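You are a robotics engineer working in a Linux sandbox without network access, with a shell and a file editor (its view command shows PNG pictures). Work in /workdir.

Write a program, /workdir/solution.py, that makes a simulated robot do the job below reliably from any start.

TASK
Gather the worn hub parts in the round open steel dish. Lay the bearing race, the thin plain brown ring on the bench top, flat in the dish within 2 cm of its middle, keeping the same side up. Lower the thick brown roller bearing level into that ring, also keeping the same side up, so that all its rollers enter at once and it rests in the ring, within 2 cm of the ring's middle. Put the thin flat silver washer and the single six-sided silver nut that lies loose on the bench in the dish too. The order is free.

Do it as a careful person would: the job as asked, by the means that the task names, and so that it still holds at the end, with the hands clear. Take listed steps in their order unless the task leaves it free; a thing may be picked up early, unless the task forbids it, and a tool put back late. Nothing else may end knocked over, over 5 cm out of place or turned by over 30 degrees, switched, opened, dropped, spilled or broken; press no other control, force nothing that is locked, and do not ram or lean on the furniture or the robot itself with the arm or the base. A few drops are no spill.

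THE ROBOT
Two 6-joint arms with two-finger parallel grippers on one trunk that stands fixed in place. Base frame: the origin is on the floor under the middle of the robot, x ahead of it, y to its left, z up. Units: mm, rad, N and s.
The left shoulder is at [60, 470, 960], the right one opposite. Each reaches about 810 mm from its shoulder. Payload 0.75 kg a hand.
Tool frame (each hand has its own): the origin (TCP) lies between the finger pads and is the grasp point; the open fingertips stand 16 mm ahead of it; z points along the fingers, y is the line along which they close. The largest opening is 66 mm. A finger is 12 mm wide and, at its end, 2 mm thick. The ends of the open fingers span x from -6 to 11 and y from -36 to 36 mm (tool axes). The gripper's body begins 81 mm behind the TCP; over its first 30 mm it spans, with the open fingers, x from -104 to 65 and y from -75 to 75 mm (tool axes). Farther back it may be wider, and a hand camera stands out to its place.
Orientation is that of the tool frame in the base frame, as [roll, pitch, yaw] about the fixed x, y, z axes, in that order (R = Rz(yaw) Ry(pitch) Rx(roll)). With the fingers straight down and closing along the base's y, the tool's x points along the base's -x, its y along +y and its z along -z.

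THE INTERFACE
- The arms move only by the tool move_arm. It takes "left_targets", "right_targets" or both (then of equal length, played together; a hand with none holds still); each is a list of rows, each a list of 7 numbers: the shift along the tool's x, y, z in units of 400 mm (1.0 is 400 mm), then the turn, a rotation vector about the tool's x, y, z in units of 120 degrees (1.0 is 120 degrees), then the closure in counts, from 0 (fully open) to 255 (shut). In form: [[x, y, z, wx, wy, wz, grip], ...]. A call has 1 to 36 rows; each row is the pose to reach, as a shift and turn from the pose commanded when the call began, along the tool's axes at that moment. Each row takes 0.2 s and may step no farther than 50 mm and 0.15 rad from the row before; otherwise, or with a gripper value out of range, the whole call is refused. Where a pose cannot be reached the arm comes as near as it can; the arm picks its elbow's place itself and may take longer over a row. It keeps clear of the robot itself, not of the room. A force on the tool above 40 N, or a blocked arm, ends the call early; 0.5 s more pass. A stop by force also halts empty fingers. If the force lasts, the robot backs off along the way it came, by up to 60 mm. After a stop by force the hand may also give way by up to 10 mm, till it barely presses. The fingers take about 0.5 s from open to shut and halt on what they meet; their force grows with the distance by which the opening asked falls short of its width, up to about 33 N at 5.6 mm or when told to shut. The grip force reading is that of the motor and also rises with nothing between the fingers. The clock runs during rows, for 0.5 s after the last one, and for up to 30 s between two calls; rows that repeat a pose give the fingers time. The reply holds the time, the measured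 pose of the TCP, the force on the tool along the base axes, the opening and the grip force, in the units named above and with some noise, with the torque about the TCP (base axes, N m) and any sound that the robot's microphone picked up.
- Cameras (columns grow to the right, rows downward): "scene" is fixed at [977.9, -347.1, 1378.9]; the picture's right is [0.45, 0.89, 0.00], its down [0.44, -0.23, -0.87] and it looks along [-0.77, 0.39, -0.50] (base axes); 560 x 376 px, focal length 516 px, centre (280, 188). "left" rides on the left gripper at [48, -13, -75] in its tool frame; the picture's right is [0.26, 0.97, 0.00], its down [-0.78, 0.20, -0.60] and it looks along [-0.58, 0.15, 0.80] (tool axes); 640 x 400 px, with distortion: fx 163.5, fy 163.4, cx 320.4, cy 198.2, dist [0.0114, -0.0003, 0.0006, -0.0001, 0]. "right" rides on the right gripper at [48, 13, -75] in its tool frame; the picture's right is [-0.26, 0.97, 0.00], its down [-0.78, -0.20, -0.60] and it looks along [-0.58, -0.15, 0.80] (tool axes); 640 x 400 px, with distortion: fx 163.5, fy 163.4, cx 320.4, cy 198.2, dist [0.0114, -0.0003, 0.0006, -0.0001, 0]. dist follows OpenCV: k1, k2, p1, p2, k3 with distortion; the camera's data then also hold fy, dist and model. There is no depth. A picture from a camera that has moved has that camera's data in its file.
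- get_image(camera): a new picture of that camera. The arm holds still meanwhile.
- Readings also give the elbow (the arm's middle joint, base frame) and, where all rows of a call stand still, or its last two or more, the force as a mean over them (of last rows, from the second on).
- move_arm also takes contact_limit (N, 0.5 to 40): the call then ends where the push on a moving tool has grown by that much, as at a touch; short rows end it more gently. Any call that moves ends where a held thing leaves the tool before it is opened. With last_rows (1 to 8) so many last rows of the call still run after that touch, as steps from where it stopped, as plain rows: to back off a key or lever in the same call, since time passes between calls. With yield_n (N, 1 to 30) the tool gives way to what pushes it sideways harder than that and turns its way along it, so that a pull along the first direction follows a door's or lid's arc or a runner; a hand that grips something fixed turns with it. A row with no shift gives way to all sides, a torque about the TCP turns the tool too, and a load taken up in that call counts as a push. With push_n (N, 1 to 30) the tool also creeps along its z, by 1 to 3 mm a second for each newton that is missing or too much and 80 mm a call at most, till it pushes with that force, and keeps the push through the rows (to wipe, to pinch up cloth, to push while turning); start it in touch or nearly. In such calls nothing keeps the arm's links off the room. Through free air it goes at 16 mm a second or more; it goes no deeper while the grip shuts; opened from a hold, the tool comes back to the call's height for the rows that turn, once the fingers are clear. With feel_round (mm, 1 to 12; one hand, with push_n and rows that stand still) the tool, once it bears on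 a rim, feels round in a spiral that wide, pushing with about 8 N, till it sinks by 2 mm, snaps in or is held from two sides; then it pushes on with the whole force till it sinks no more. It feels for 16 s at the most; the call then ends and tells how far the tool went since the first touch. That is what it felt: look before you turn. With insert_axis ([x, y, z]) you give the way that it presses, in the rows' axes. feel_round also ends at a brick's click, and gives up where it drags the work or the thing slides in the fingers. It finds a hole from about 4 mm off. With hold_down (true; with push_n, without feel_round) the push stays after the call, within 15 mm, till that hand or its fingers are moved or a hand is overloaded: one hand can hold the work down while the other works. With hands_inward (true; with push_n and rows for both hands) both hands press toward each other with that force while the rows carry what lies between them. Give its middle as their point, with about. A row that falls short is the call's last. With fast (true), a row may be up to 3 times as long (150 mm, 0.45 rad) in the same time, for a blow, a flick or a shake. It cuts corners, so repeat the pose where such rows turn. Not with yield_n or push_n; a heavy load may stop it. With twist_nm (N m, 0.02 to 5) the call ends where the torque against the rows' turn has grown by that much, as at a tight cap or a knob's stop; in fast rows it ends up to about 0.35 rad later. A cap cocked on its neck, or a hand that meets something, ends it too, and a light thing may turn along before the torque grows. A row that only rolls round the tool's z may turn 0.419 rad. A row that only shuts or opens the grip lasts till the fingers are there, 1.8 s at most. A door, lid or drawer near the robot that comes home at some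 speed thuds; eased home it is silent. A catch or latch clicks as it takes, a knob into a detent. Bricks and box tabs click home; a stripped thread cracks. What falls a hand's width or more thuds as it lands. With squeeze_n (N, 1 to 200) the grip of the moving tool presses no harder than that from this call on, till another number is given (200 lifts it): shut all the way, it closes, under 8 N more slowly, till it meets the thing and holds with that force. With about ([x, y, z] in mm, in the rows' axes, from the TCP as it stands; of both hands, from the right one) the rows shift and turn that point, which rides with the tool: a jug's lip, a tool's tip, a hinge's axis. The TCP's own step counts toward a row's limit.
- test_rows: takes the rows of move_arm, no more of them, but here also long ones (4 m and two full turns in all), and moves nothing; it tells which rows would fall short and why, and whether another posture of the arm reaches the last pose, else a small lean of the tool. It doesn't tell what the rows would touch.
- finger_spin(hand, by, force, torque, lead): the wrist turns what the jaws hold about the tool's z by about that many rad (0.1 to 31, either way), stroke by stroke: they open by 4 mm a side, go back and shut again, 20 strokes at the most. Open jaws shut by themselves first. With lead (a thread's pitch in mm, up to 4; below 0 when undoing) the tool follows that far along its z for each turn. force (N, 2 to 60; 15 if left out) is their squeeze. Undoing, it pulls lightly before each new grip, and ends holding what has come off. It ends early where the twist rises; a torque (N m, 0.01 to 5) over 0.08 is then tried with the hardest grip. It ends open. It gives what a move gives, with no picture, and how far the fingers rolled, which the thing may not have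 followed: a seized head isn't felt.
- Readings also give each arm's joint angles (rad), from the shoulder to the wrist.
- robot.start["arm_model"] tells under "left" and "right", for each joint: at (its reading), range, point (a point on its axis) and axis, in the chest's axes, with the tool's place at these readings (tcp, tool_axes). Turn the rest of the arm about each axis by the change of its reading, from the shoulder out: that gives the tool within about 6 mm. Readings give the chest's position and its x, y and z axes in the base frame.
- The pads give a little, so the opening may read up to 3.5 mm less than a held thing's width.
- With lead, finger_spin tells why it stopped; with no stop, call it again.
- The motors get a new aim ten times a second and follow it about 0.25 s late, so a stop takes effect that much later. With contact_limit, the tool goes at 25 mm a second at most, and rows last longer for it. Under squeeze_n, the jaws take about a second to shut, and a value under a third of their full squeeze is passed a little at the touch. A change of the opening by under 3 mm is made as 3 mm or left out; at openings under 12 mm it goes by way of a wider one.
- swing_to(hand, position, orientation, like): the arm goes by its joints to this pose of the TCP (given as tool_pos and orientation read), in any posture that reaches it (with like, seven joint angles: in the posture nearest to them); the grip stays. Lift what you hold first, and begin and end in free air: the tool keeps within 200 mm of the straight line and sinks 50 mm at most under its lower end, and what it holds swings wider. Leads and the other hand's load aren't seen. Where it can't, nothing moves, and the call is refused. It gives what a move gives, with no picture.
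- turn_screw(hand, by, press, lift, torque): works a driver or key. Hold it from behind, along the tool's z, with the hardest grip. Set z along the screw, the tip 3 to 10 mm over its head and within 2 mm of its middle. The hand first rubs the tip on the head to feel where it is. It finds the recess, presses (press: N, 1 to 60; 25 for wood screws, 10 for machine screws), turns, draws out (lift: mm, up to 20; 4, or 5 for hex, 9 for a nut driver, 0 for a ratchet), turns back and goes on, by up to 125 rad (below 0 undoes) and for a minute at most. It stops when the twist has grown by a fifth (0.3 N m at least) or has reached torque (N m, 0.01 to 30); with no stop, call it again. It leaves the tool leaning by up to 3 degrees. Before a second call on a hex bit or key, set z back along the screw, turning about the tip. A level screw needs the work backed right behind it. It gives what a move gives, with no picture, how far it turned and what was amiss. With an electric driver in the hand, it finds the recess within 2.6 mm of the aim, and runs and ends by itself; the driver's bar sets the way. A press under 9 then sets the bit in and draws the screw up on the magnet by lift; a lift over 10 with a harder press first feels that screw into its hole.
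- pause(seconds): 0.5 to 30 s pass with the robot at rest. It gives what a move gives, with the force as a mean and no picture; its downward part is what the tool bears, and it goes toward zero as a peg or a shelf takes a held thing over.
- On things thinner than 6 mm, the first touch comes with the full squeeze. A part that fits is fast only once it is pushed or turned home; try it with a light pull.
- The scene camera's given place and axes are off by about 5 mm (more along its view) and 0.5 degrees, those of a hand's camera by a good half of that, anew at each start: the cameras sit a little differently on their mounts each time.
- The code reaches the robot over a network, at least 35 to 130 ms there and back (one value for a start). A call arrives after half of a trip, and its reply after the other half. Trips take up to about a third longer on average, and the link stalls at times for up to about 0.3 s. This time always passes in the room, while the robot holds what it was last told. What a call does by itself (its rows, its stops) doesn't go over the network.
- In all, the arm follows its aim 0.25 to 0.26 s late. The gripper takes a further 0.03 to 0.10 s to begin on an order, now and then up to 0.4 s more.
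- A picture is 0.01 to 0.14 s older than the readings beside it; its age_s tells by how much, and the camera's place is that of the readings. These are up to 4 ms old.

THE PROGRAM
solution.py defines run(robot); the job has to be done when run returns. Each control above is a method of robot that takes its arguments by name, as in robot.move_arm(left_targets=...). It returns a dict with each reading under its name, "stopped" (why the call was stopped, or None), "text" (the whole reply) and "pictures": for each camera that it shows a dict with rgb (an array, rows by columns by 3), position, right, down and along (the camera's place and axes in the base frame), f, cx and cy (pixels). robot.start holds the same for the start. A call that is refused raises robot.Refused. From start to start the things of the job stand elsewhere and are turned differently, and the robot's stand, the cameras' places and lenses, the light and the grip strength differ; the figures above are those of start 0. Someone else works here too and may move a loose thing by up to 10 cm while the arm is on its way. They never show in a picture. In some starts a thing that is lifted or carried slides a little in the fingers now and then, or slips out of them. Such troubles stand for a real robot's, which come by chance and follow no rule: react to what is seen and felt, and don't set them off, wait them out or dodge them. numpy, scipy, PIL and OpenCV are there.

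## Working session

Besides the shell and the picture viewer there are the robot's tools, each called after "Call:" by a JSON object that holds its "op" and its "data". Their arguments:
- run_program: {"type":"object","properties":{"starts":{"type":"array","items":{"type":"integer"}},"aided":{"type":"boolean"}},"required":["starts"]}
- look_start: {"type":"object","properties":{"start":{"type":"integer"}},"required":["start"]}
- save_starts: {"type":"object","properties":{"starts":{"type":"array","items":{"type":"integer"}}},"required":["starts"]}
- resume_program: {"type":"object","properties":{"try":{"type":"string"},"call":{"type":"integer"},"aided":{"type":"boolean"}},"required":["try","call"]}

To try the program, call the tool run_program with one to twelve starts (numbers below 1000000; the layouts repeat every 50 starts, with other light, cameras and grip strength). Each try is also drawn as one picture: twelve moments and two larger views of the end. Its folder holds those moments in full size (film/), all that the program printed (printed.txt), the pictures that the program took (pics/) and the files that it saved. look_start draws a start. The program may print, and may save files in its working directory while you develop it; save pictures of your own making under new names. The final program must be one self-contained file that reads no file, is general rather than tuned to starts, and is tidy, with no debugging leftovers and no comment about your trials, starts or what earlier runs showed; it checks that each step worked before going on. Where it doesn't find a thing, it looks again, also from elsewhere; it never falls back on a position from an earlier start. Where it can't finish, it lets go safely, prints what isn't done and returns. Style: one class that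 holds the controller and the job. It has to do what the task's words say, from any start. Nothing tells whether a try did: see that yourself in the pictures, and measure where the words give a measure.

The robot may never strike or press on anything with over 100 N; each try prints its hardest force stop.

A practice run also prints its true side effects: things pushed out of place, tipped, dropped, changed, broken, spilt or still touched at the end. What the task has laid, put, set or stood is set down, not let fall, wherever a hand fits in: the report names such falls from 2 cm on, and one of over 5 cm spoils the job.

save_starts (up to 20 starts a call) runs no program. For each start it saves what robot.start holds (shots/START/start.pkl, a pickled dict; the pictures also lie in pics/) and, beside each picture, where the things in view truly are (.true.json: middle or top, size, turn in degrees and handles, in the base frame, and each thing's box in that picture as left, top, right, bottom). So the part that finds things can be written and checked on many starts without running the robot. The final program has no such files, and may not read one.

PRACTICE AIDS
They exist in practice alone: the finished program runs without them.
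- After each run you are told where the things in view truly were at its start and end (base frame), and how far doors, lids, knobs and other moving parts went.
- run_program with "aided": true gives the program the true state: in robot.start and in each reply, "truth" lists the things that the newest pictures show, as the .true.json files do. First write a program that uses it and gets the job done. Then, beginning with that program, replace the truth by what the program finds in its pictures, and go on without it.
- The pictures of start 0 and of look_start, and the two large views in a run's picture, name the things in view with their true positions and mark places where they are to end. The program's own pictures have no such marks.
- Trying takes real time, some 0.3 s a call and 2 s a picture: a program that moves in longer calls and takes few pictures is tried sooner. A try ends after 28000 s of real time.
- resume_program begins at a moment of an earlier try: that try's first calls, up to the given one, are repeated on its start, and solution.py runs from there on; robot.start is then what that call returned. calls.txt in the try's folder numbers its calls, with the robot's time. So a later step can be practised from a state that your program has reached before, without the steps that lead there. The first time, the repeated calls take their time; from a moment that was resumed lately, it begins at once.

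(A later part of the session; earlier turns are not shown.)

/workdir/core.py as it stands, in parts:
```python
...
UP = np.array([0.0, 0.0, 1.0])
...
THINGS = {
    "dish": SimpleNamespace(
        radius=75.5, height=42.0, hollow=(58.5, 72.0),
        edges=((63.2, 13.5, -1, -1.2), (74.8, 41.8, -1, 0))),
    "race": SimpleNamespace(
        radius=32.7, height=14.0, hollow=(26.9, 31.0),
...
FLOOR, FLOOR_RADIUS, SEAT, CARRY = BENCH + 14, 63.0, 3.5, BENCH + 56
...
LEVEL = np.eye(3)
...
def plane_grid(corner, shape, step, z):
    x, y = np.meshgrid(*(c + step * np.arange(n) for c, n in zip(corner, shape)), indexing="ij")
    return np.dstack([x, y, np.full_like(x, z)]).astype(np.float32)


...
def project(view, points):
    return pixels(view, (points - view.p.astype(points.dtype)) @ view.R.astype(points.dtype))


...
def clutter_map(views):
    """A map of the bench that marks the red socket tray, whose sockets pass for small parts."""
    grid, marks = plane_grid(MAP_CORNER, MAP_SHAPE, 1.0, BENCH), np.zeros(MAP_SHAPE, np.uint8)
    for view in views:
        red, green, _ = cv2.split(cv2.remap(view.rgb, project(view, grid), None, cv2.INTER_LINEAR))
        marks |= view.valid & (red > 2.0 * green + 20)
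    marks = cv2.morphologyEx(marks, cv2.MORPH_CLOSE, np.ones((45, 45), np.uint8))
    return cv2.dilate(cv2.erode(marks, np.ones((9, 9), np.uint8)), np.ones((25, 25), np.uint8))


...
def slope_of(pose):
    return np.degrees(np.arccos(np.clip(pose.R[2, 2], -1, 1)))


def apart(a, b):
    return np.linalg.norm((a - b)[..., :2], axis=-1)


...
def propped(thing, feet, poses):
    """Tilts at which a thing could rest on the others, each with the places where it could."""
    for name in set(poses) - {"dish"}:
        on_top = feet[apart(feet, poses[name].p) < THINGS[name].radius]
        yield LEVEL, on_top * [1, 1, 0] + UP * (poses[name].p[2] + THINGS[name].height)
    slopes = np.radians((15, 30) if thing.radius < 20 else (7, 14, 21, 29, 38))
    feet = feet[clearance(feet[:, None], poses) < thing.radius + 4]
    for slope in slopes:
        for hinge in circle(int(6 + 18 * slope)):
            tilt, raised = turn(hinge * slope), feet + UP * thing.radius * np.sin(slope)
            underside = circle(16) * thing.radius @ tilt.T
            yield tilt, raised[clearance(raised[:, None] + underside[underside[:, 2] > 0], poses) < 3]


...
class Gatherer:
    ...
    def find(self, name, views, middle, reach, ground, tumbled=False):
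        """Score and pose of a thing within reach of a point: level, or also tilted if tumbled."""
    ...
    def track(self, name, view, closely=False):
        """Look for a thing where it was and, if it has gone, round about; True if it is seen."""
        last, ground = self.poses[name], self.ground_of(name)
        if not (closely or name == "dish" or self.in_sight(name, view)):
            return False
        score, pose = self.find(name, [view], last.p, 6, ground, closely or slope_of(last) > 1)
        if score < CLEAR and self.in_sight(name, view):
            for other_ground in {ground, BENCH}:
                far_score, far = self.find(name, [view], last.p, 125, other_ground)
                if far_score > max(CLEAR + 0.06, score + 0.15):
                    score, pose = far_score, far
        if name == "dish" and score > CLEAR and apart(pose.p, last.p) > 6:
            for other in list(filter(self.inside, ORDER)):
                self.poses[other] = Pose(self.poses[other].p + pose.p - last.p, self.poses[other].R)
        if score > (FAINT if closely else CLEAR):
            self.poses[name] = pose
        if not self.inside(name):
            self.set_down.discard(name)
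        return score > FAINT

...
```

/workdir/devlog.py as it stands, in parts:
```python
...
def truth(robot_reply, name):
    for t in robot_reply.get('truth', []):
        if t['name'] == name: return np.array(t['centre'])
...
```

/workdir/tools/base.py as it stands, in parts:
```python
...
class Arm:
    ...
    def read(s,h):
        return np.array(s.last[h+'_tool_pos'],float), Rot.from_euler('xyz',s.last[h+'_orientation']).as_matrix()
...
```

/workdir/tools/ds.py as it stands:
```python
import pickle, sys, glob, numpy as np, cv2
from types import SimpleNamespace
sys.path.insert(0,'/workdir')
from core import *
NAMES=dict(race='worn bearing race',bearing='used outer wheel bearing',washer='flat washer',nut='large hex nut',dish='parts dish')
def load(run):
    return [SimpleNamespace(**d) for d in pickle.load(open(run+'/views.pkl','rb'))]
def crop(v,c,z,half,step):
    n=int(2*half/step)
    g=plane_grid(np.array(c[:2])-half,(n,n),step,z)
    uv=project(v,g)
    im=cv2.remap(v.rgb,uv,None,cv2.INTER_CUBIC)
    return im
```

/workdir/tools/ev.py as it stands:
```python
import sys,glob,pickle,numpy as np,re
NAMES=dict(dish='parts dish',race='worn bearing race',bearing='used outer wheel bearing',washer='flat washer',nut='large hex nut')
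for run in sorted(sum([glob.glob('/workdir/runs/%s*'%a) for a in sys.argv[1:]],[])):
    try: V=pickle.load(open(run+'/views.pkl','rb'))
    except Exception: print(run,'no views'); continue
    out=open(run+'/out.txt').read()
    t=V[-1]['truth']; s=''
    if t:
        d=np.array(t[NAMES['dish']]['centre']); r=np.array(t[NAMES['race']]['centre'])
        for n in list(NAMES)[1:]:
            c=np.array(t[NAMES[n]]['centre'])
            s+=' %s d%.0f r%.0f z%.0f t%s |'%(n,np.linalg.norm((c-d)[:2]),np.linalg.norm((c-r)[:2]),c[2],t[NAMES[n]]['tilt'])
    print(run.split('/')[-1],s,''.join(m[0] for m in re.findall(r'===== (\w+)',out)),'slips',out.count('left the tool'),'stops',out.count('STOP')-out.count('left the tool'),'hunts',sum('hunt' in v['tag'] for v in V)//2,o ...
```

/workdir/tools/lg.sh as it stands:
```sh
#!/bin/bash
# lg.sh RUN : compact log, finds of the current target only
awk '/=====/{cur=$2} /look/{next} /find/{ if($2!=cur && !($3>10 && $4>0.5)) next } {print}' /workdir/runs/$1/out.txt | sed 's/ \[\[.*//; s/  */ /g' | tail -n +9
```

View /tmp/o.png

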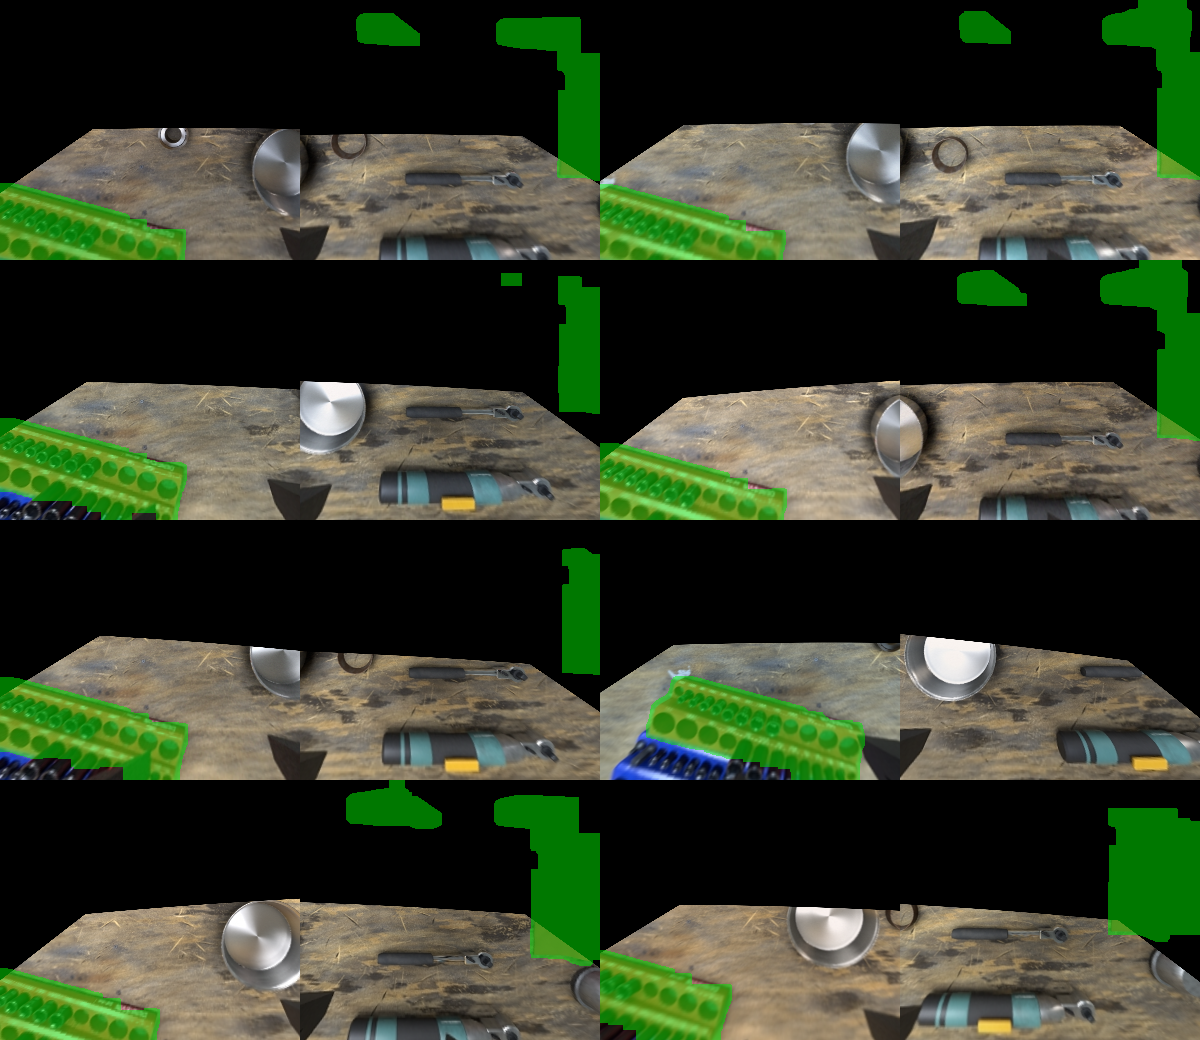

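```bash
cd /workdir && python3 - <<'E'
s=open('core.py').read()
def rep(a,b):
    global s
    assert s.count(a)==1,(s.count(a),a)
    s=s.replace(a,b)
rep('''marks the red socket tray, whose sockets pass for small parts."""''','''marks the red and blue trays, whose sockets pass for small parts."""''')
rep('''        red, green, _ = cv2.split(cv2.remap(view.rgb, project(view, grid), None, cv2.INTER_LINEAR))
        marks |= view.valid & (red > 2.0 * green + 20)
''','''        red, green, blue = cv2.split(cv2.remap(view.rgb, project(view, grid), None, cv2.INTER_LINEAR))
        marks |= view.valid & (np.maximum(red, blue) > 2.0 * green + 20)
''')
open('core.py','w').write(s)
E
cat > tools/d9.py <<'E'
from ds import *
import core
for run in sorted(glob.glob('/workdir/runs/0*')):
    try: V=load(run)
    except Exception: continue
    if len(V)<7 or not getattr(V[1],'truth',None): continue
    o=[]
    for n in ('race','bearing','dish'):
        c=np.array(V[1].truth[NAMES[n]]['centre']); m=0
        for v in V[1:7]:
            g=plane_grid(c[:2]-THINGS[n].radius,(int(2*THINGS[n].radius),)*2,1.0,905.)
            t=cv2.remap(v.rgb,project(v,g),None,cv2.INTER_LINEAR).astype(float)
            m=max(m,((np.maximum(t[...,0],t[...,2])-20)/(t[...,1]+1)).max())
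        o.append(round(m,2))
    print(run[-10:],o,end='; ')
E
cd tools && python3 d9.py
```

```text
007_start4 [np.float64(1.17), np.float64(0.95), np.float64(1.04)]; 008_start0 [np.float64(1.03), np.float64(1.09), np.float64(1.06)]; 008_start1 [np.float64(1.01), np.float64(0.99), np.float64(1.0)]; 008_start2 [np.float64(1.06), np.float64(1.03), np.float64(1.09)]; 008_start5 [np.float64(1.01), np.float64(1.08), np.float64(1.04)]; 008_start6 [np.float64(0.97), np.float64(0.93), np.float64(0.98)]; 008_start8 [np.float64(0.94), np.float64(0.99), np.float64(1.01)]; 009_start1 [np.float64(1.0), np.float64(0.97), np.float64(0.99)]; 009_start2 [np.float64(1.06), np.float64(1.03), np.float64(1.09)]; 009_start9 [np.float64(1.0), np.float64(1.0), np.float64(1.01)]; 010_start0 [np.float64(1.02), np.float64(1.08), np.float64(1.06)]; 10_start10 [np.float64(0.99), np.float64(0.98), np.float64(1.0)]; 010_start3 [np.float64(1.05), np.float64(1.11), np.float64(1.04)]; 010_start4 [np.float64(1.18), np.float64(0.95), np.float64(1.02)]; 010_start6 [np.float64(0.97), np.float64(0.93), np.float64(0.98)]; 010_start9 [np.float64(1.0), np.float64(1.0), np.float64(1.02)]; 011_start0 [np.float64(1.02), np.float64(1.08), np.float64(1.06)]; 011_start4 [np.float64(1.19), np.float64(0.96), np.float64(1.02)]; 011_start5 [np.float64(1.01), np.float64(1.09), np.float64(1.04)]; 011_start6 [np.float64(0.98), np.float64(0.93), np.float64(0.98)]; 011_start7 [np.float64(0.93), np.float64(0.99), np.float64(0.99)]; 011_start9 [np.float64(1.0), np.float64(1.0), np.float64(1.02)]; 012_start0 [np.float64(1.02), np.float64(1.08), np.float64(1.06)]; 12_start11 [np.float64(0.97), np.float64(1.02), np.float64(1.01)]; 12_start12 [np.float64(1.07), np.float64(1.01), np.float64(1.07)]; 12_start13 [np.float64(1.06), np.float64(1.14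), np.float64(1.09)]; 012_start5 [np.float64(1.01), np.float64(1.09), np.float64(1.04)]; 012_start8 [np.float64(0.95), np.float64(0.99), np.float64(1.01)]; 13_start14 [np.float64(1.0), np.float64(0.98), np.float64(1.01)]; 13_start15 [np.float64(0.95), np.float64(1.01), np.float64(1.01)]; 13_start17 [np.float64(1.0), np.float64(1.01), np.float64(1.03)]; 
```

```bash
cd /workdir && python3 - <<'E'
s=open('core.py').read()
def rep(a,b):
    global s
    assert s.count(a)==1,(s.count(a),a)
    s=s.replace(a,b)
rep('''        on_top = feet[apart(feet, poses[name].p) < THINGS[name].radius]
        yield LEVEL, on_top * [1, 1, 0] + UP * (poses[name].p[2] + THINGS[name].height)
''','''        below, off = THINGS[name], apart(feet, poses[name].p)
        on_top = feet[(below.hollow[0] / 2 <= off) & (off < below.radius)]
        yield LEVEL, on_top * [1, 1, 0] + UP * (poses[name].p[2] + below.height)
''')
rep('''        score, pose = self.find(name, [view], last.p, 6, ground, closely or slope_of(last) > 1)
''','''        score, pose = self.find(name, [view], last.p, 6, ground, closely or last.p[2] > ground + SEAT + 1
                                or slope_of(last) > 1)
''')
open('core.py','w').write(s)
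E
cat core.py devlog.py > solution.py; python3 -c "import ast;ast.parse(open('solution.py').read())"
```

```text
(no output)
```

Call:
{"op": "run_program", "data": {"starts": [18,19,20,21,22,23], "aided": true}}

```text
start 18: the program ran to its end; ended at 164 s after 93 calls; force stops 0; side effects: none; picture: runs/015_start18/film.png
truly, at the start (base frame, mm): worn bearing race middle [474.0, 5.0, 907.0], turned -32.0 degrees; dish top [484.0, -182.0, 914.0], turned 64.0 degrees; used outer wheel bearing middle [296.0, -304.0, 908.0], turned 121.0 degrees; flat washer middle [296.0, -35.0, 901.0], turned 109.0 degrees; parts dish middle [484.0, -182.0, 921.0], turned 64.0 degrees; large hex nut middle [320.0, -200.0, 905.0], turned -90.0 degrees; red shop rag middle [380.0, 529.0, 903.0], its own corners [[261.0, 644.0, 901.0], [266.0, 417.0, 901.0], [499.0, 418.0, 901.0], [500.0, 644.0, 901.0]], 97% lying open; grease brush middle [348.0, 363.0, 904.0], turned -89.0 degrees; hub dust cap middle [560.0, 530.0, 920.0], turned -90.0 degrees; hand ratchet drive square middle [500.0, 310.0, 921.0], turned to -0.0 degrees (shut 0.0, open 360.0); hand ratchet reverse lever middle [496.0, 281.0, 919.0], turned to -30.0 degrees (shut -30.0, open 30.0); hub dust cap middle [580.0, 620.0, 920.0], turned -90.0 degrees; cordless ratchet drive square middle [630.0, 350.0, 931.0], turned to 0.0 degrees (shut 0.0, open 360.0); cordless ratchet reverse lever middle [626.0, 319.0, 929.0], turned to -30.0 degrees (shut -30.0, open 30.0); hand ratchet middle [500.0, 218.0, 910.0], turned -90.0 degrees; cordless ratchet middle [630.0, 239.0, 921.0], turned 100.0 degrees
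truly, at the end (base frame, mm): worn bearing race middle [496.0, -190.0, 921.0], turned -49.0 degrees; dish top [484.0, -182.0, 914.0], turned 64.0 degrees; used outer wheel bearing middle [496.0, -190.0, 926.0], turned 130.0 degrees; flat washer middle [440.0, -193.0, 915.0], turned 63.0 degrees; parts dish middle [484.0, -182.0, 921.0], turned 64.0 degrees; large hex nut middle [509.0, -141.0, 919.0], turned -78.0 degrees; grease brush middle [348.0, 363.0, 904.0], turned -89.0 degrees; red shop rag middle [380.0, 529.0, 903.0], its own corners [[261.0, 644.0, 901.0], [266.0, 417.0, 901.0], [499.0, 418.0, 901.0], [500.0, 644.0, 901.0]], 97% lying open; hand ratchet drive square middle [500.0, 310.0, 921.0], turned to -0.0 degrees (shut 0.0, open 360.0); hand ratchet reverse lever middle [496.0, 281.0, 919.0], turned to -30.0 degrees (shut -30.0, open 30.0); hand ratchet middle [500.0, 218.0, 910.0], turned -90.0 degrees; hub dust cap middle [560.0, 530.0, 920.0], turned -90.0 degrees; short socket middle [591.0, -496.0, 918.0], turned -103.0 degrees; short socket middle [583.0, -524.0, 918.0], turned -105.0 degrees; cordless ratchet drive square middle [630.0, 350.0, 931.0], turned to 0.0 degrees (shut 0.0, open 360.0); socket tray middle [604.0, -518.0, 919.0], turned -105.0 degrees
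truly, parts that move: hand ratchet drive square turns from 0 (shut) to 360 (open) degrees: -0 at the start, -0 to -0 on the way, -0 at the end; hand ratchet reverse lever turns from -30 (shut) to 30 (open) degrees: -30 at the start, -30 to -30 on the way, -30 at the end; cordless ratchet drive square turns from 0 (shut) to 360 (open) degrees: 0 at the start, 0 to 0 on the way, 0 at the end; cordless ratchet reverse lever turns from -30 (shut) to 30 (open) degrees: -30 at the start, -30 to -30 on the way, -30 at the end; cordless ratchet trigger slides from 0 (shut) to 4 (open) mm: -0 at the start, -0 to -0 on the way, -0 at the end
All parts are in the dish.

start 19: the program ran to its end; ended at 162 s after 95 calls; force stops 0; side effects: none; picture: runs/015_start19/film.png
truly, at the start (base frame, mm): worn bearing race middle [521.0, 55.0, 907.0], turned -95.0 degrees; dish top [481.0, -83.0, 914.0], turned 176.0 degrees; used outer wheel bearing middle [469.0, -324.0, 908.0], turned 18.0 degrees; flat washer middle [354.0, 27.0, 901.0], turned -87.0 degrees; parts dish middle [481.0, -83.0, 921.0], turned 176.0 degrees; large hex nut middle [370.0, -150.0, 905.0], turned -90.0 degrees; grease brush middle [399.0, 413.0, 904.0], turned -89.0 degrees; red shop rag middle [430.0, 579.0, 903.0], its own corners [[311.0, 694.0, 901.0], [316.0, 467.0, 901.0], [549.0, 468.0, 901.0], [550.0, 694.0, 901.0]], 97% lying open; hand ratchet drive square middle [550.0, 360.0, 921.0], turned to -0.0 degrees (shut 0.0, open 360.0); hub dust cap middle [610.0, 580.0, 920.0], turned -90.0 degrees; hand ratchet middle [550.0, 268.0, 910.0], turned -90.0 degrees; cordless ratchet drive square middle [680.0, 400.0, 931.0], turned to 0.0 degrees (shut 0.0, open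 360.0); cordless ratchet reverse lever middle [676.0, 369.0, 929.0], turned to -30.0 degrees (shut -30.0, open 30.0); hub dust cap middle [630.0, 670.0, 920.0], turned -90.0 degrees; cordless ratchet middle [680.0, 289.0, 921.0], turned 100.0 degrees; cordless ratchet trigger middle [680.0, 240.0, 946.0], slid to -0.0 (shut 0.0, open 4.0)
truly, at the end (base frame, mm): worn bearing race middle [488.0, -68.0, 921.0], turned -77.0 degrees; dish top [481.0, -83.0, 914.0], turned 176.0 degrees; used outer wheel bearing middle [488.0, -68.0, 926.0], turned 41.0 degrees; flat washer middle [459.0, -119.0, 915.0], turned -106.0 degrees; parts dish middle [481.0, -83.0, 921.0], turned 176.0 degrees; large hex nut middle [441.0, -84.0, 919.0], turned -116.0 degrees; grease brush middle [399.0, 413.0, 904.0], turned -89.0 degrees; red shop rag middle [430.0, 579.0, 903.0], its own corners [[311.0, 694.0, 901.0], [316.0, 467.0, 901.0], [549.0, 468.0, 901.0], [550.0, 694.0, 901.0]], 97% lying open; hand ratchet drive square middle [550.0, 360.0, 921.0], turned to -0.0 degrees (shut 0.0, open 360.0); hand ratchet reverse lever middle [546.0, 331.0, 919.0], turned to -30.0 degrees (shut -30.0, open 30.0); hand ratchet middle [550.0, 268.0, 910.0], turned -90.0 degrees; short socket middle [624.0, -500.0, 918.0], turned -109.0 degrees; short socket middle [633.0, -474.0, 918.0], turned -105.0 degrees; short socket middle [618.0, -524.0, 918.0], turned -35.0 degrees; short socket middle [641.0, -446.0, 918.0], turned -103.0 degrees; short socket middle [593.0, -606.0, 917.0], turned -111.0 degrees
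truly, parts that move: hand ratchet drive square turns from 0 (shut) to 360 (open) degrees: -0 at the start, -0 to -0 on the way, -0 at the end; cordless ratchet drive square turns from 0 (shut) to 360 (open) degrees: 0 at the start, 0 to 0 on the way, 0 at the end; cordless ratchet reverse lever turns from -30 (shut) to 30 (open) degrees: -30 at the start, -30 to -30 on the way, -30 at the end; cordless ratchet trigger slides from 0 (shut) to 4 (open) mm: -0 at the start, -0 to -0 on the way, -0 at the end; hand ratchet reverse lever turns from -30 (shut) to 30 (open) degrees: -30 at the start, -30 to -30 on the way, -30 at the end
All parts are in the dish.

start 20: the program ran to its end; ended at 173 s after 107 calls; force stops 0; side effects: none; picture: runs/015_start20/film.png
truly, at the start (base frame, mm): worn bearing race middle [476.0, 4.0, 907.0], turned 131.0 degrees; dish top [473.0, -161.0, 914.0], turned 13.0 degrees; used outer wheel bearing middle [316.0, -354.0, 908.0], turned -68.0 degrees; flat washer middle [269.0, -192.0, 901.0], turned -48.0 degrees; parts dish middle [473.0, -161.0, 921.0], turned 13.0 degrees; large hex nut middle [320.0, -200.0, 905.0], turned -90.0 degrees; red shop rag middle [380.0, 529.0, 903.0], its own corners [[261.0, 644.0, 901.0], [266.0, 417.0, 901.0], [499.0, 418.0, 901.0], [500.0, 644.0, 901.0]], 97% lying open; grease brush middle [348.0, 363.0, 904.0], turned -89.0 degrees; hub dust cap middle [560.0, 530.0, 920.0], turned -90.0 degrees; hand ratchet drive square middle [500.0, 310.0, 921.0], turned to -0.0 degrees (shut 0.0, open 360.0); hand ratchet reverse lever middle [496.0, 281.0, 919.0], turned to -30.0 degrees (shut -30.0, open 30.0); hub dust cap middle [580.0, 620.0, 920.0], turned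 -90.0 degrees; cordless ratchet drive square middle [630.0, 350.0, 931.0], turned to 0.0 degrees (shut 0.0, open 360.0); hand ratchet middle [500.0, 218.0, 910.0], turned -90.0 degrees; short socket middle [591.0, -496.0, 918.0], turned -103.0 degrees; short socket middle [583.0, -524.0, 918.0], turned -105.0 degrees
truly, at the end (base frame, mm): worn bearing race middle [479.0, -171.0, 921.0], turned 112.0 degrees; dish top [473.0, -161.0, 914.0], turned 12.0 degrees; used outer wheel bearing middle [479.0, -171.0, 927.0], turned -58.0 degrees; parts dish middle [473.0, -161.0, 921.0], turned 12.0 degrees; large hex nut middle [494.0, -125.0, 919.0], turned -59.0 degrees; grease brush middle [348.0, 363.0, 904.0], turned -89.0 degrees; red shop rag middle [380.0, 529.0, 903.0], its own corners [[261.0, 644.0, 901.0], [266.0, 417.0, 901.0], [499.0, 418.0, 901.0], [500.0, 644.0, 901.0]], 97% lying open; hand ratchet drive square middle [500.0, 310.0, 921.0], turned to -0.0 degrees (shut 0.0, open 360.0); hand ratchet reverse lever middle [496.0, 281.0, 919.0], turned to -30.0 degrees (shut -30.0, open 30.0); hand ratchet middle [500.0, 218.0, 910.0], turned -90.0 degrees; hub dust cap middle [560.0, 530.0, 920.0], turned -90.0 degrees; short socket middle [591.0, -496.0, 918.0], turned -103.0 degrees; short socket middle [583.0, -524.0, 918.0], turned -105.0 degrees; cordless ratchet drive square middle [630.0, 350.0, 931.0], turned to 0.0 degrees (shut 0.0, open 360.0); cordless ratchet reverse lever middle [626.0, 319.0, 929.0], turned to -30.0 degrees (shut -30.0, open 30.0); socket tray middle [604.0, -518.0, 919.0], turned -105.0 degrees
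truly, parts that move: hand ratchet drive square turns from 0 (shut) to 360 (open) degrees: -0 at the start, -0 to -0 on the way, -0 at the end; hand ratchet reverse lever turns from -30 (shut) to 30 (open) degrees: -30 at the start, -30 to -30 on the way, -30 at the end; cordless ratchet drive square turns from 0 (shut) to 360 (open) degrees: 0 at the start, 0 to 0 on the way, 0 at the end; cordless ratchet trigger slides from 0 (shut) to 4 (open) mm: -0 at the start, -0 to -0 on the way, -0 at the end; cordless ratchet reverse lever turns from -30 (shut) to 30 (open) degrees: -30 at the start, -30 to -30 on the way, -30 at the end
All parts are in the dish.

start 21: the program ran to its end; ended at 146 s after 88 calls; force stops 0; side effects: none; picture: runs/015_start21/film.png
truly, at the start (base frame, mm): worn bearing race middle [366.0, 40.0, 907.0], turned -156.0 degrees; dish top [527.0, -70.0, 914.0], turned 87.0 degrees; used outer wheel bearing middle [495.0, -208.0, 908.0], turned 147.0 degrees; flat washer middle [308.0, -55.0, 901.0], turned -161.0 degrees; parts dish middle [527.0, -70.0, 921.0], turned 87.0 degrees; large hex nut middle [370.0, -150.0, 905.0], turned -90.0 degrees; hand ratchet middle [550.0, 268.0, 910.0], turned -90.0 degrees; grease brush middle [398.0, 413.0, 904.0], turned -89.0 degrees
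truly, at the end (base frame, mm): worn bearing race middle [527.0, -73.0, 921.0], turned -174.0 degrees; dish top [527.0, -70.0, 914.0], turned 87.0 degrees; used outer wheel bearing middle [527.0, -73.0, 926.0], turned 156.0 degrees; flat washer middle [550.0, -27.0, 915.0], turned -165.0 degrees; parts dish middle [527.0, -70.0, 921.0], turned 87.0 degrees; large hex nut middle [576.0, -64.0, 919.0], turned -78.0 degrees; red shop rag middle [430.0, 579.0, 903.0], its own corners [[311.0, 694.0, 901.0], [316.0, 467.0, 901.0], [549.0, 468.0, 901.0], [550.0, 694.0, 901.0]], 97% lying open; hand ratchet drive square middle [550.0, 360.0, 921.0], turned to -0.0 degrees (shut 0.0, open 360.0); hand ratchet reverse lever middle [546.0, 331.0, 919.0], turned to -30.0 degrees (shut -30.0, open 30.0); hand ratchet middle [550.0, 268.0, 910.0], turned -90.0 degrees; short socket middle [625.0, -500.0, 918.0], turned -109.0 degrees; short socket middle [633.0, -474.0, 918.0], turned -105.0 degrees; short socket middle [618.0, -524.0, 918.0], turned -35.0 degrees; short socket middle [641.0, -446.0, 918.0], turned -103.0 degrees; short socket middle [610.0, -545.0, 917.0], turned -139.0 degrees; short socket middle [604.0, -566.0, 917.0], turned -107.0 degrees
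truly, parts that move: universal joint head turns from -28 (shut) to 28 (open) degrees: 13 at the start, 13 to 13 on the way, 13 at the end; hand ratchet reverse lever turns from -30 (shut) to 30 (open) degrees: -30 at the start, -30 to -30 on the way, -30 at the end; cordless ratchet trigger slides from 0 (shut) to 4 (open) mm: -0 at the start, -0 to -0 on the way, -0 at the end; hand ratchet drive square turns from 0 (shut) to 360 (open) degrees: -0 at the start, -0 to -0 on the way, -0 at the end; cordless ratchet drive square turns from 0 (shut) to 360 (open) degrees: 0 at the start, 0 to 0 on the way, 0 at the end; cordless ratchet reverse lever turns from -30 (shut) to 30 (open) degrees: -30 at the start, -30 to -30 on the way, -30 at the end
All parts are in the dish.

start 22: the program ran to its end; ended at 150 s after 84 calls; force stops 0; side effects: none; picture: runs/015_start22/film.png
truly, at the start (base frame, mm): worn bearing race middle [374.0, 6.0, 907.0], turned 82.0 degrees; dish top [524.0, -135.0, 914.0], turned -83.0 degrees; used outer wheel bearing middle [351.0, -296.0, 908.0], turned 74.0 degrees; flat washer middle [315.0, -150.0, 901.0], turned -64.0 degrees; parts dish middle [524.0, -135.0, 921.0], turned -83.0 degrees; large hex nut middle [370.0, -200.0, 905.0], turned -90.0 degrees; red shop rag middle [430.0, 529.0, 903.0], its own corners [[311.0, 644.0, 901.0], [316.0, 417.0, 901.0], [549.0, 418.0, 901.0], [550.0, 644.0, 901.0]], 97% lying open; grease brush middle [399.0, 363.0, 904.0], turned -89.0 degrees; hub dust cap middle [610.0, 530.0, 920.0], turned -90.0 degrees; hub dust cap middle [630.0, 620.0, 920.0], turned -90.0 degrees; hand ratchet middle [550.0, 218.0, 910.0], turned -90.0 degrees
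truly, at the end (base frame, mm): worn bearing race middle [536.0, -129.0, 921.0], turned 59.0 degrees; dish top [524.0, -135.0, 914.0], turned -83.0 degrees; used outer wheel bearing middle [536.0, -129.0, 926.0], turned 79.0 degrees; flat washer middle [483.0, -145.0, 915.0], turned -91.0 degrees; parts dish middle [524.0, -135.0, 921.0], turned -83.0 degrees; large hex nut middle [512.0, -179.0, 919.0], turned -48.0 degrees; grease brush middle [399.0, 363.0, 904.0], turned -89.0 degrees; red shop rag middle [430.0, 529.0, 903.0], its own corners [[311.0, 644.0, 901.0], [316.0, 417.0, 901.0], [549.0, 418.0, 901.0], [550.0, 644.0, 901.0]], 97% lying open; hand ratchet drive square middle [550.0, 310.0, 921.0], turned to -0.0 degrees (shut 0.0, open 360.0); hand ratchet reverse lever middle [546.0, 281.0, 919.0], turned to -30.0 degrees (shut -30.0, open 30.0); hand ratchet middle [550.0, 218.0, 910.0], turned -90.0 degrees; hub dust cap middle [610.0, 530.0, 920.0], turned -90.0 degrees; short socket middle [641.0, -496.0, 918.0], turned -103.0 degrees; short socket middle [633.0, -524.0, 918.0], turned -105.0 degrees; cordless ratchet drive square middle [680.0, 350.0, 931.0], turned to 0.0 degrees (shut 0.0, open 360.0); cordless ratchet reverse lever middle [676.0, 319.0, 929.0], turned to -30.0 degrees (shut -30.0, open 30.0)
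truly, parts that move: hand ratchet drive square turns from 0 (shut) to 360 (open) degrees: -0 at the start, -0 to -0 on the way, -0 at the end; hand ratchet reverse lever turns from -30 (shut) to 30 (open) degrees: -30 at the start, -30 to -30 on the way, -30 at the end; cordless ratchet trigger slides from 0 (shut) to 4 (open) mm: -0 at the start, -0 to -0 on the way, -0 at the end; cordless ratchet reverse lever turns from -30 (shut) to 30 (open) degrees: -30 at the start, -30 to -30 on the way, -30 at the end; cordless ratchet drive square turns from 0 (shut) to 360 (open) degrees: 0 at the start, 0 to 0 on the way, 0 at the end; universal joint head turns from -28 (shut) to 28 (open) degrees: 13 at the start, 13 to 13 on the way, 13 at the end
All parts are in the dish.

start 23: the program ran to its end; ended at 164 s after 104 calls; force stops 0; side effects: none; picture: runs/015_start23/film.png
truly, at the start (base frame, mm): worn bearing race middle [387.0, 56.0, 907.0], turned 144.0 degrees; dish top [460.0, -80.0, 914.0], turned -90.0 degrees; used outer wheel bearing middle [438.0, -260.0, 908.0], turned 28.0 degrees; flat washer middle [295.0, 26.0, 901.0], turned -161.0 degrees; parts dish middle [460.0, -80.0, 921.0], turned -90.0 degrees; large hex nut middle [320.0, -150.0, 905.0], turned -90.0 degrees; hand ratchet middle [500.0, 268.0, 910.0], turned -90.0 degrees; battery pack middle [630.0, 149.0, 921.0], turned 97.0 degrees; grease brush middle [348.0, 413.0, 904.0], turned -89.0 degrees; cordless ratchet trigger middle [630.0, 240.0, 946.0], slid to -0.0 (shut 0.0, open 4.0); deep socket middle [669.0, -330.0, 935.0], turned 45.0 degrees; deep socket middle [664.0, -350.0, 935.0], turned 15.0 degrees; deep socket middle [658.0, -371.0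, 935.0], turned 95.0 degrees; short socket middle [591.0, -446.0, 918.0], turned -103.0 degrees
truly, at the end (base frame, mm): worn bearing race middle [464.0, -78.0, 921.0], turned 130.0 degrees; dish top [460.0, -80.0, 914.0], turned -90.0 degrees; used outer wheel bearing middle [464.0, -78.0, 926.0], turned 43.0 degrees; parts dish middle [460.0, -80.0, 921.0], turned -90.0 degrees; hand ratchet drive square middle [500.0, 360.0, 921.0], turned to -0.0 degrees (shut 0.0, open 360.0); hand ratchet reverse lever middle [496.0, 331.0, 919.0], turned to -30.0 degrees (shut -30.0, open 30.0); red shop rag middle [380.0, 579.0, 903.0], its own corners [[261.0, 694.0, 901.0], [266.0, 467.0, 901.0], [499.0, 468.0, 901.0], [500.0, 694.0, 901.0]], 97% lying open; hand ratchet middle [500.0, 268.0, 910.0], turned -90.0 degrees; short socket middle [583.0, -474.0, 918.0], turned -105.0 degrees; short socket middle [575.0, -500.0, 918.0], turned -109.0 degrees; short socket middle [591.0, -446.0, 918.0], turned -103.0 degrees; short socket middle [568.0, -524.0, 918.0], turned -35.0 degrees; short socket middle [554.0, -566.0, 917.0], turned -107.0 degrees; hub dust cap middle [560.0, 580.0, 920.0], turned -90.0 degrees; socket tray middle [604.0, -468.0, 919.0], turned -105.0 degrees; cordless ratchet reverse lever middle [626.0, 369.0, 929.0], turned to -30.0 degrees (shut -30.0, open 30.0)
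truly, parts that move: cordless ratchet trigger slides from 0 (shut) to 4 (open) mm: -0 at the start, -0 to -0 on the way, -0 at the end; hand ratchet reverse lever turns from -30 (shut) to 30 (open) degrees: -30 at the start, -30 to -30 on the way, -30 at the end; hand ratchet drive square turns from 0 (shut) to 360 (open) degrees: -0 at the start, -0 to -0 on the way, -0 at the end; cordless ratchet reverse lever turns from -30 (shut) to 30 (open) degrees: -30 at the start, -30 to -30 on the way, -30 at the end; cordless ratchet drive square turns from 0 (shut) to 360 (open) degrees: 0 at the start, 0 to 0 on the way, 0 at the end
All parts are in the dish.
```

```bash
cd /workdir && python3 tools/ev.py 015; grep -h "closed\|down" runs/015*/out.txt | awk '{printf "%s | ", $0; if (NR%8==0) print ""}' | sed 's/  */ /g'; bash tools/lg.sh 015_start19
```

```text
015_start18  race d14 r0 z921 t0 | bearing d14 r0 z926 t1 | washer d45 r56 z915 t0 | nut d48 r51 z919 t0 | wnrbb slips 0 stops 0 hunts 0 All parts are in the dish.
015_start19  race d17 r0 z921 t0 | bearing d17 r0 z926 t2 | washer d42 r59 z915 t0 | nut d40 r50 z919 t0 | wwnrb slips 0 stops 0 hunts 0 All parts are in the dish.
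015_start20  race d12 r0 z921 t0 | bearing d12 r0 z927 t2 | washer d46 r53 z915 t0 | nut d42 r48 z919 t0 | wnrbb slips 1 stops 0 hunts 1 All parts are in the dish.
015_start21  race d3 r0 z921 t0 | bearing d3 r0 z926 t2 | washer d49 r51 z915 t0 | nut d49 r50 z919 t0 | wnrb slips 0 stops 0 hunts 0 All parts are in the dish.
015_start22  race d13 r0 z921 t0 | bearing d13 r0 z926 t1 | washer d42 r55 z915 t0 | nut d46 r55 z919 t0 | wnrb slips 0 stops 0 hunts 0 All parts are in the dish.
015_start23  race d4 r0 z921 t0 | bearing d4 r0 z926 t2 | washer d45 r50 z915 t0 | nut d48 r44 z919 t0 | wnnrb slips 0 stops 0 hunts 0 All parts are in the dish.
 closed 24.10 28.30 [ 1.4 0.3 -0.8] | down [-0.3 0.8 -0.9] | closed 19.90 28.10 [ 0.7 -0.7 -1.1] | down [ 0.6 -0.9 -1.4] | closed 6.10 28.20 [ 1.4 0.2 -0.1] | down [1.5 1.2 1.9] | closed 55.50 28.40 [-0.1 -1. 0.8] | down [ 0.5 -0.5 1.3] | 
 closed 24.20 26.20 [ 1.5 -0. 1.5] | down [0.7 1. 1.3] | closed 18.10 25.80 [-0.6 0.3 0.8] | down [ 0.9 -0.7 0.7] | closed 6.50 25.70 [0.7 1. 1.7] | down [0.4 1.4 1.3] | closed 55.20 25.90 [ 1. -0.2 0. ] | down [1. 1.9 2.6] | 
 closed 24.20 30.20 [1.5 1.5 0.7] | down [0.9 0.1 0.9] | closed 17.90 30.30 [2.8 1.9 2.6] | down [ 0.3 -0.3 2. ] | closed 6.00 29.30 [0.5 0.4 1. ] | down [0.3 2. 0.4] | closed 55.90 29.60 [ 0.4 -0.1 -0.3] | closed 55.90 29.60 [-0.3 -0.2 -0.3] | 
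 down [ 0. -0.3 3. ] | closed 24.10 32.20 [0.2 1. 0.2] | down [0.9 2.6 0.9] | closed 20.50 32.50 [-1.9 1.1 0.3] | down [ 0.9 -0.9 -1.9] | closed 6.30 32.50 [ 1.1 -0.2 -0.9] | down [ 1.1 1.4 -0.2] | closed 55.40 32.50 [-0.4 0.3 -0.2] | 
 down [0.6 0.1 3.2] | closed 24.60 28.90 [ 1.6 0.1 -0.6] | down [ 0.8 1.2 -0.4] | closed 18.10 29.20 [ 0.4 0.8 -0.8] | down [ 0.1 0.3 -0.3] | closed 5.40 28.60 [1.4 0.7 1.3] | down [-0.6 1.5 -0.4] | closed 55.40 29.40 [ 0.6 0.2 -0.4] | 
 down [-0.2 1.5 1.6] | closed 24.10 32.80 [1. 2.3 0. ] | down [ 0.9 1. -0.2] | closed 20.30 33.00 [-1.2 -0.1 -0.2] | down [ 0.2 1.3 -0.2] | closed 20.30 32.90 [ 0.8 1.5 -0.2] | down [-0.4 -0.3 -0.9] | closed 6.30 33.20 [-0.9 0.4 -1.1] | 
 down [0.3 1.2 0.6] | closed 54.90 33.10 [-0.1 1.2 -0.8] | down [0.3 0.2 3.4] |  find dish [225. 450.] 0.93 [482.7 -84.7 900. ] 0.00
 find race [225. 450.] 1.01 [524. 53.8 900. ] 0.00
 find bearing [225. 450.] 0.81 [ 470.5 -326.8 900. ] 0.00
 find washer [225. 450.] 1.26 [356.2 25.9 900. ] 0.00
 find nut [225. 450.] 1.18 [ 371.6 -151.8 900. ] 0.00
 ===== washer 1 False
 plan washer 2.71 ('right', array([13., 6.]), '0.5 1.3')
 16 t35 r to [ 351.3 17.8 1014.5] err [-1.7 -0.2 -3.4] [-0.2 0.5 0.7] el 0.76 F [-14 -24 -10] w 66.0 0.1
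 find washer 6 1.18 [355.9 25.7 900. ] 0.00
 18 t38 r to [358. 29.2 944.9] err [ 2.2 -3.2 -4.8] [-0.4 0.2 -0.5] el 0.95 F [2 5 6] w 66.0 0.0
 19 t39 r nu [358. 29.2 944.9] err [-0.9 -0.2 -3.9] [-0.4 0.3 0.4] el 0.94 F [-14 -21 -5] w 66.0 0.1
 find washer 6 0.20 [350.5 27.4 900. ] 0.00
 find washer 125 1.11 [322.3 -30. 900. ] 0.00
 21 t43 r to [ 342.2 3.4 1044.6] err [ 3. -0.4 -4.9] [-0.2 0.2 -0.2] el 0.78 F [ 0 0 -8] w 66.0 0.0
 ===== washer 2 False
 plan washer 1.59 ('right', array([6., 6.]), '0.2 1.3')
 23 t46 r to [ 321.5 -31.2 1015.7] err [-1.2 1.1 0.3] [0.1 0.1 0.1] el 1.05 F [15 22 6] w 66.0 0.0
 find washer 6 1.16 [322.3 -30.4 900. ] 0.00
 25 t50 r to [324.7 -26.2 944.3] err [ 1.2 -1.3 -1.1] [ 0. -0. -0.3] el 1.23 F [1 3 6] w 66.0 0.1
 find washer 6 1.13 [322.1 -30.3 900. ] 0.00
 28 t54 r to [324.6 -26.1 920.3] err [ 0.1 -0.4 0.1] [-0.1 0.5 -0. ] el 1.27 F [2 2 6] w 40.0 0.1
 29 t55 r to [324.6 -26.1 912.3] err [ 0.6 -0.2 5.5] [ 0.2 -0.1 -0.6] el 1.28 F [ 4 6 18] w 39.9 0.1
 closed 24.20 26.20 [ 1.5 -0. 1.5]
 31 t60 r to [ 461.5 -120.1 972.3] err [ 1.6 -1. -1.8] [-0.1 -0.2 0.2] el 1.00 F [-18 -14 -5] w 24.2 25.9
 33 t62 r to [ 461.5 -120.1 938.3] err [ 1.6 -0.2 -1.2] [-0.1 0.1 -0.1] el 1.11 F [20 15 2] w 24.2 26.6
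 34 t64 r nu [ 461.5 -120.1 938.3] err [-0.6 1.4 2.8] [-0.1 0.2 0.3] el 1.10 F [ 6 4 -5] w 24.2 25.7
 36 t66 r to [ 461.5 -120.1 927.8] err [0.7 1. 3.8] [ 0.5 -0.7 -0.4] el 1.15 F [14 11 17] w 24.2 25.8
 down [0.7 1. 1.3]
 38 t70 r to [ 458.7 -125.7 1041.1] err [-0.2 0.1 -0.4] [-0.3 -0.2 -0.2] el 0.83 F [-20 -15 -11] w 31.2 0.1
 find washer 6 0.93 [ 461. -121. 914.] 0.00
 ===== nut 1 False
 plan nut 6.24 ('right', array([6., 6.]), '0.2 6.1')
 41 t75 r to [ 368.9 -154.8 1015.7] err [-0.1 -0.4 -0.3] [ 0.4 -0. -0.1] el 1.48 F [14 11 3] w 66.0 0.1
 find nut 6 1.11 [ 371.5 -151.9 900. ] 0.00
 43 t78 r to [ 372.9 -150.5 946.8] err [ 0.8 -0.7 0.9] [-0.1 -0.1 0.1] el 1.59 F [2 1 6] w 66.0 0.1
 find dish 125 0.51 [481.8 -85.6 900. ] 0.00
 find nut 6 1.05 [ 371.6 -152. 900. ] 0.00
 46 t82 r to [ 372.9 -150.6 918.8] err [-1. -0.2 1. ] [-0.1 -0. -0.3] el 1.64 F [2 0 6] w 38.0 0.0
 closed 18.10 25.80 [-0.6 0.3 0.8]
 48 t87 r to [442.7 -85.4 974.8] err [-0.2 0.3 -1.9] [-0.1 0.3 -0.1] el 0.98 F [-16 -16 -6] w 17.9 26.1
 50 t89 r nu [442.7 -85.4 974.8] err [-0.8 0.2 -0.6] [ 0.6 -0.4 -0. ] el 0.94 F [-17 -17 -6] w 17.9 26.0
 51 t90 r to [442.7 -85.4 940.8] err [ 0.2 -0.6 -1.9] [ 0.2 -0. 0.1] el 1.03 F [3 3 6] w 17.9 25.9
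 53 t92 r to [442.7 -85.4 930.3] err [ 0.9 -0.7 3.2] [ 0.3 -0.1 0.1] el 1.04 F [ 8 6 14] w 17.9 26.2
 down [ 0.9 -0.7 0.7]
 55 t97 r to [ 427.4 -95.7 1041.4] err [-0.7 -0. -1.9] [-0.2 -0.1 -0. ] el 0.79 F [ 2 0 -8] w 27.0 0.0
 find washer 125 0.51 [ 461.3 -120.7 914. ] 0.00
 find nut 6 0.62 [438.6 -86.2 914. ] 0.00
 ===== race 1 False
 plan race 6.99 ('right', array([45., 45.]), '1.9 5.1')
 58 t103 r to [471. 39.2 998.4] err [-0.3 -0.9 -1.1] [-0.2 0.1 -0.4] el 1.06 F [3 1 6] w 66.0 0.1
 find race 6 0.83 [523.9 53.4 900. ] 0.00
 60 t106 r to [499. 70.6 948.6] err [-1.5 -0.2 -2.2] [0.1 0.2 0.1] el 0.91 F [-16 -19 -2] w 66.0 0.0
 find race 6 0.78 [523.8 53.5 900. ] 0.00
 63 t110 r to [498.9 70.6 920.6] err [-0.5 -0.6 -2.1] [-0.3 0.3 0.3] el 0.95 F [3 2 9] w 23.7 0.1
 64 t111 r nu [498.9 70.6 920.6] err [0.7 0.9 0.3] [ 0.3 -0.2 -0.3] el 0.95 F [-16 -20 0] w 23.7 0.0
 closed 6.50 25.70 [0.7 1. 1.7]
 66 t116 r to [462.7 -66.2 976.6] err [-0.1 0.1 -1.7] [-0.5 0. 0.5] el 1.56 F [14 12 -4] w 6.2 25.5
 grip race 0.46 [ 0.2 1.2 -3.3] [ 4.9 0.1 -0. ]
 68 t118 r nu [462.7 -66.2 976.6] err [-1.2 -1.2 -1.2] [0. 0.5 0.1] el 1.59 F [16 12 -2] w 6.2 26.4
 69 t119 r to [462.7 -66.2 942.6] err [ 1.7 0.3 -0.1] [-0.3 0. -0. ] el 1.63 F [3 0 6] w 6.2 25.5
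 70 t120 r nu [462.7 -66.2 942.6] err [-0.8 0.2 -1.2] [0. 0.6 0.7] el 1.63 F [-4 -3 4] w 6.2 26.4
 grip race 0.43 [ 1.5 0.9 -2.7] [ 4.3 -0.6 0. ]
 72 t122 r to [462.7 -66.2 932.1] err [0.4 1.4 3.8] [ 0.3 -0.2 0.2] el 1.65 F [2 1 8] w 6.2 25.4
 down [0.4 1.4 1.3]
 74 t126 r to [ 443.1 -102.7 1025.1] err [ 0.2 -0.8 0.9] [ 0.1 -0.4 0.3] el 1.67 F [15 10 0] w 13.3 0.1
 find race 6 0.72 [490.9 -73.5 914. ] 0.00
 ===== bearing 1 False
 plan bearing 1.05 ('right', array([20., 20.]), '0.5 0.5')
 77 t132 r to [ 450.7 -334.4 1013.2] err [2.6 0.1 6.1] [-0.1 -0.9 -0.2] el 1.79 F [ 1 2 -9] w 65.7 0.2
 find bearing 6 0.78 [ 470.5 -326.7 900. ] 0.00
 79 t135 r to [ 469.8 -326.9 954.8] err [-0.2 0.9 3.2] [ 0.2 -0.3 -0. ] el 1.85 F [0 0 6] w 65.7 0.0
 find bearing 6 0.93 [ 470.5 -327. 900. ] 0.00
 82 t138 r to [ 469.8 -327.2 926.8] err [ 0.4 -0.2 0.3] [-0.2 -0.1 0.5] el 1.90 F [2 1 7] w 65.7 0.0
 closed 55.20 25.90 [ 1. -0.2 0. ]
 84 t145 r to [490.4 -74. 982.8] err [ 0.3 2.4 -2.9] [0.1 0.4 0.2] el 0.97 F [-18 -17 -8] w 55.2 25.8
 grip bearing 0.71 [-0.7 -0. -0.1] [ 0.4 -0.2 0. ]
 86 t147 r nu [491. -72.8 982.9] err [-1. 2.3 -2.2] [-0.3 0.7 -0.1] el 0.96 F [-16 -13 -8] w 55.2 26.1
 87 t148 r to [491. -72.8 959.4] err [ 0.6 -0.6 -7.5] [-0.4 0.5 -0. ] el 1.05 F [21 18 2] w 55.2 25.7
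 88 t149 r nu [491. -72.8 959.4] err [ 0.6 -0.7 1.4] [-0.3 0.4 -0. ] el 1.03 F [ 1 0 -10] w 55.2 25.6
 grip bearing 0.82 [0.3 0.2 0.1] [ 0. -1.2 0. ]
 90 t152 r to [491.1 -72.7 941.8] err [1. 1.9 5.1] [ 0.6 -0.5 0.1] el 1.06 F [ 8 8 13] w 55.2 26.2
 down [1. 1.9 2.6]
 92 t156 r to [ 478.6 -85.3 1042.6] err [-0.7 -0.1 -0.9] [ 0. 0.2 -0. ] el 0.89 F [ 1 1 -8] w 66.0 0.1
 find bearing 6 0.55 [490. -69.3 917.5] 0.00
 95 t162 r to [ 330. -400. 1100.] err [-1. 2.7 3.8] [-0.1 -0.3 0.5] el 1.76 F [12 4 6] w 66.0 0.1
All parts are in the dish.
```

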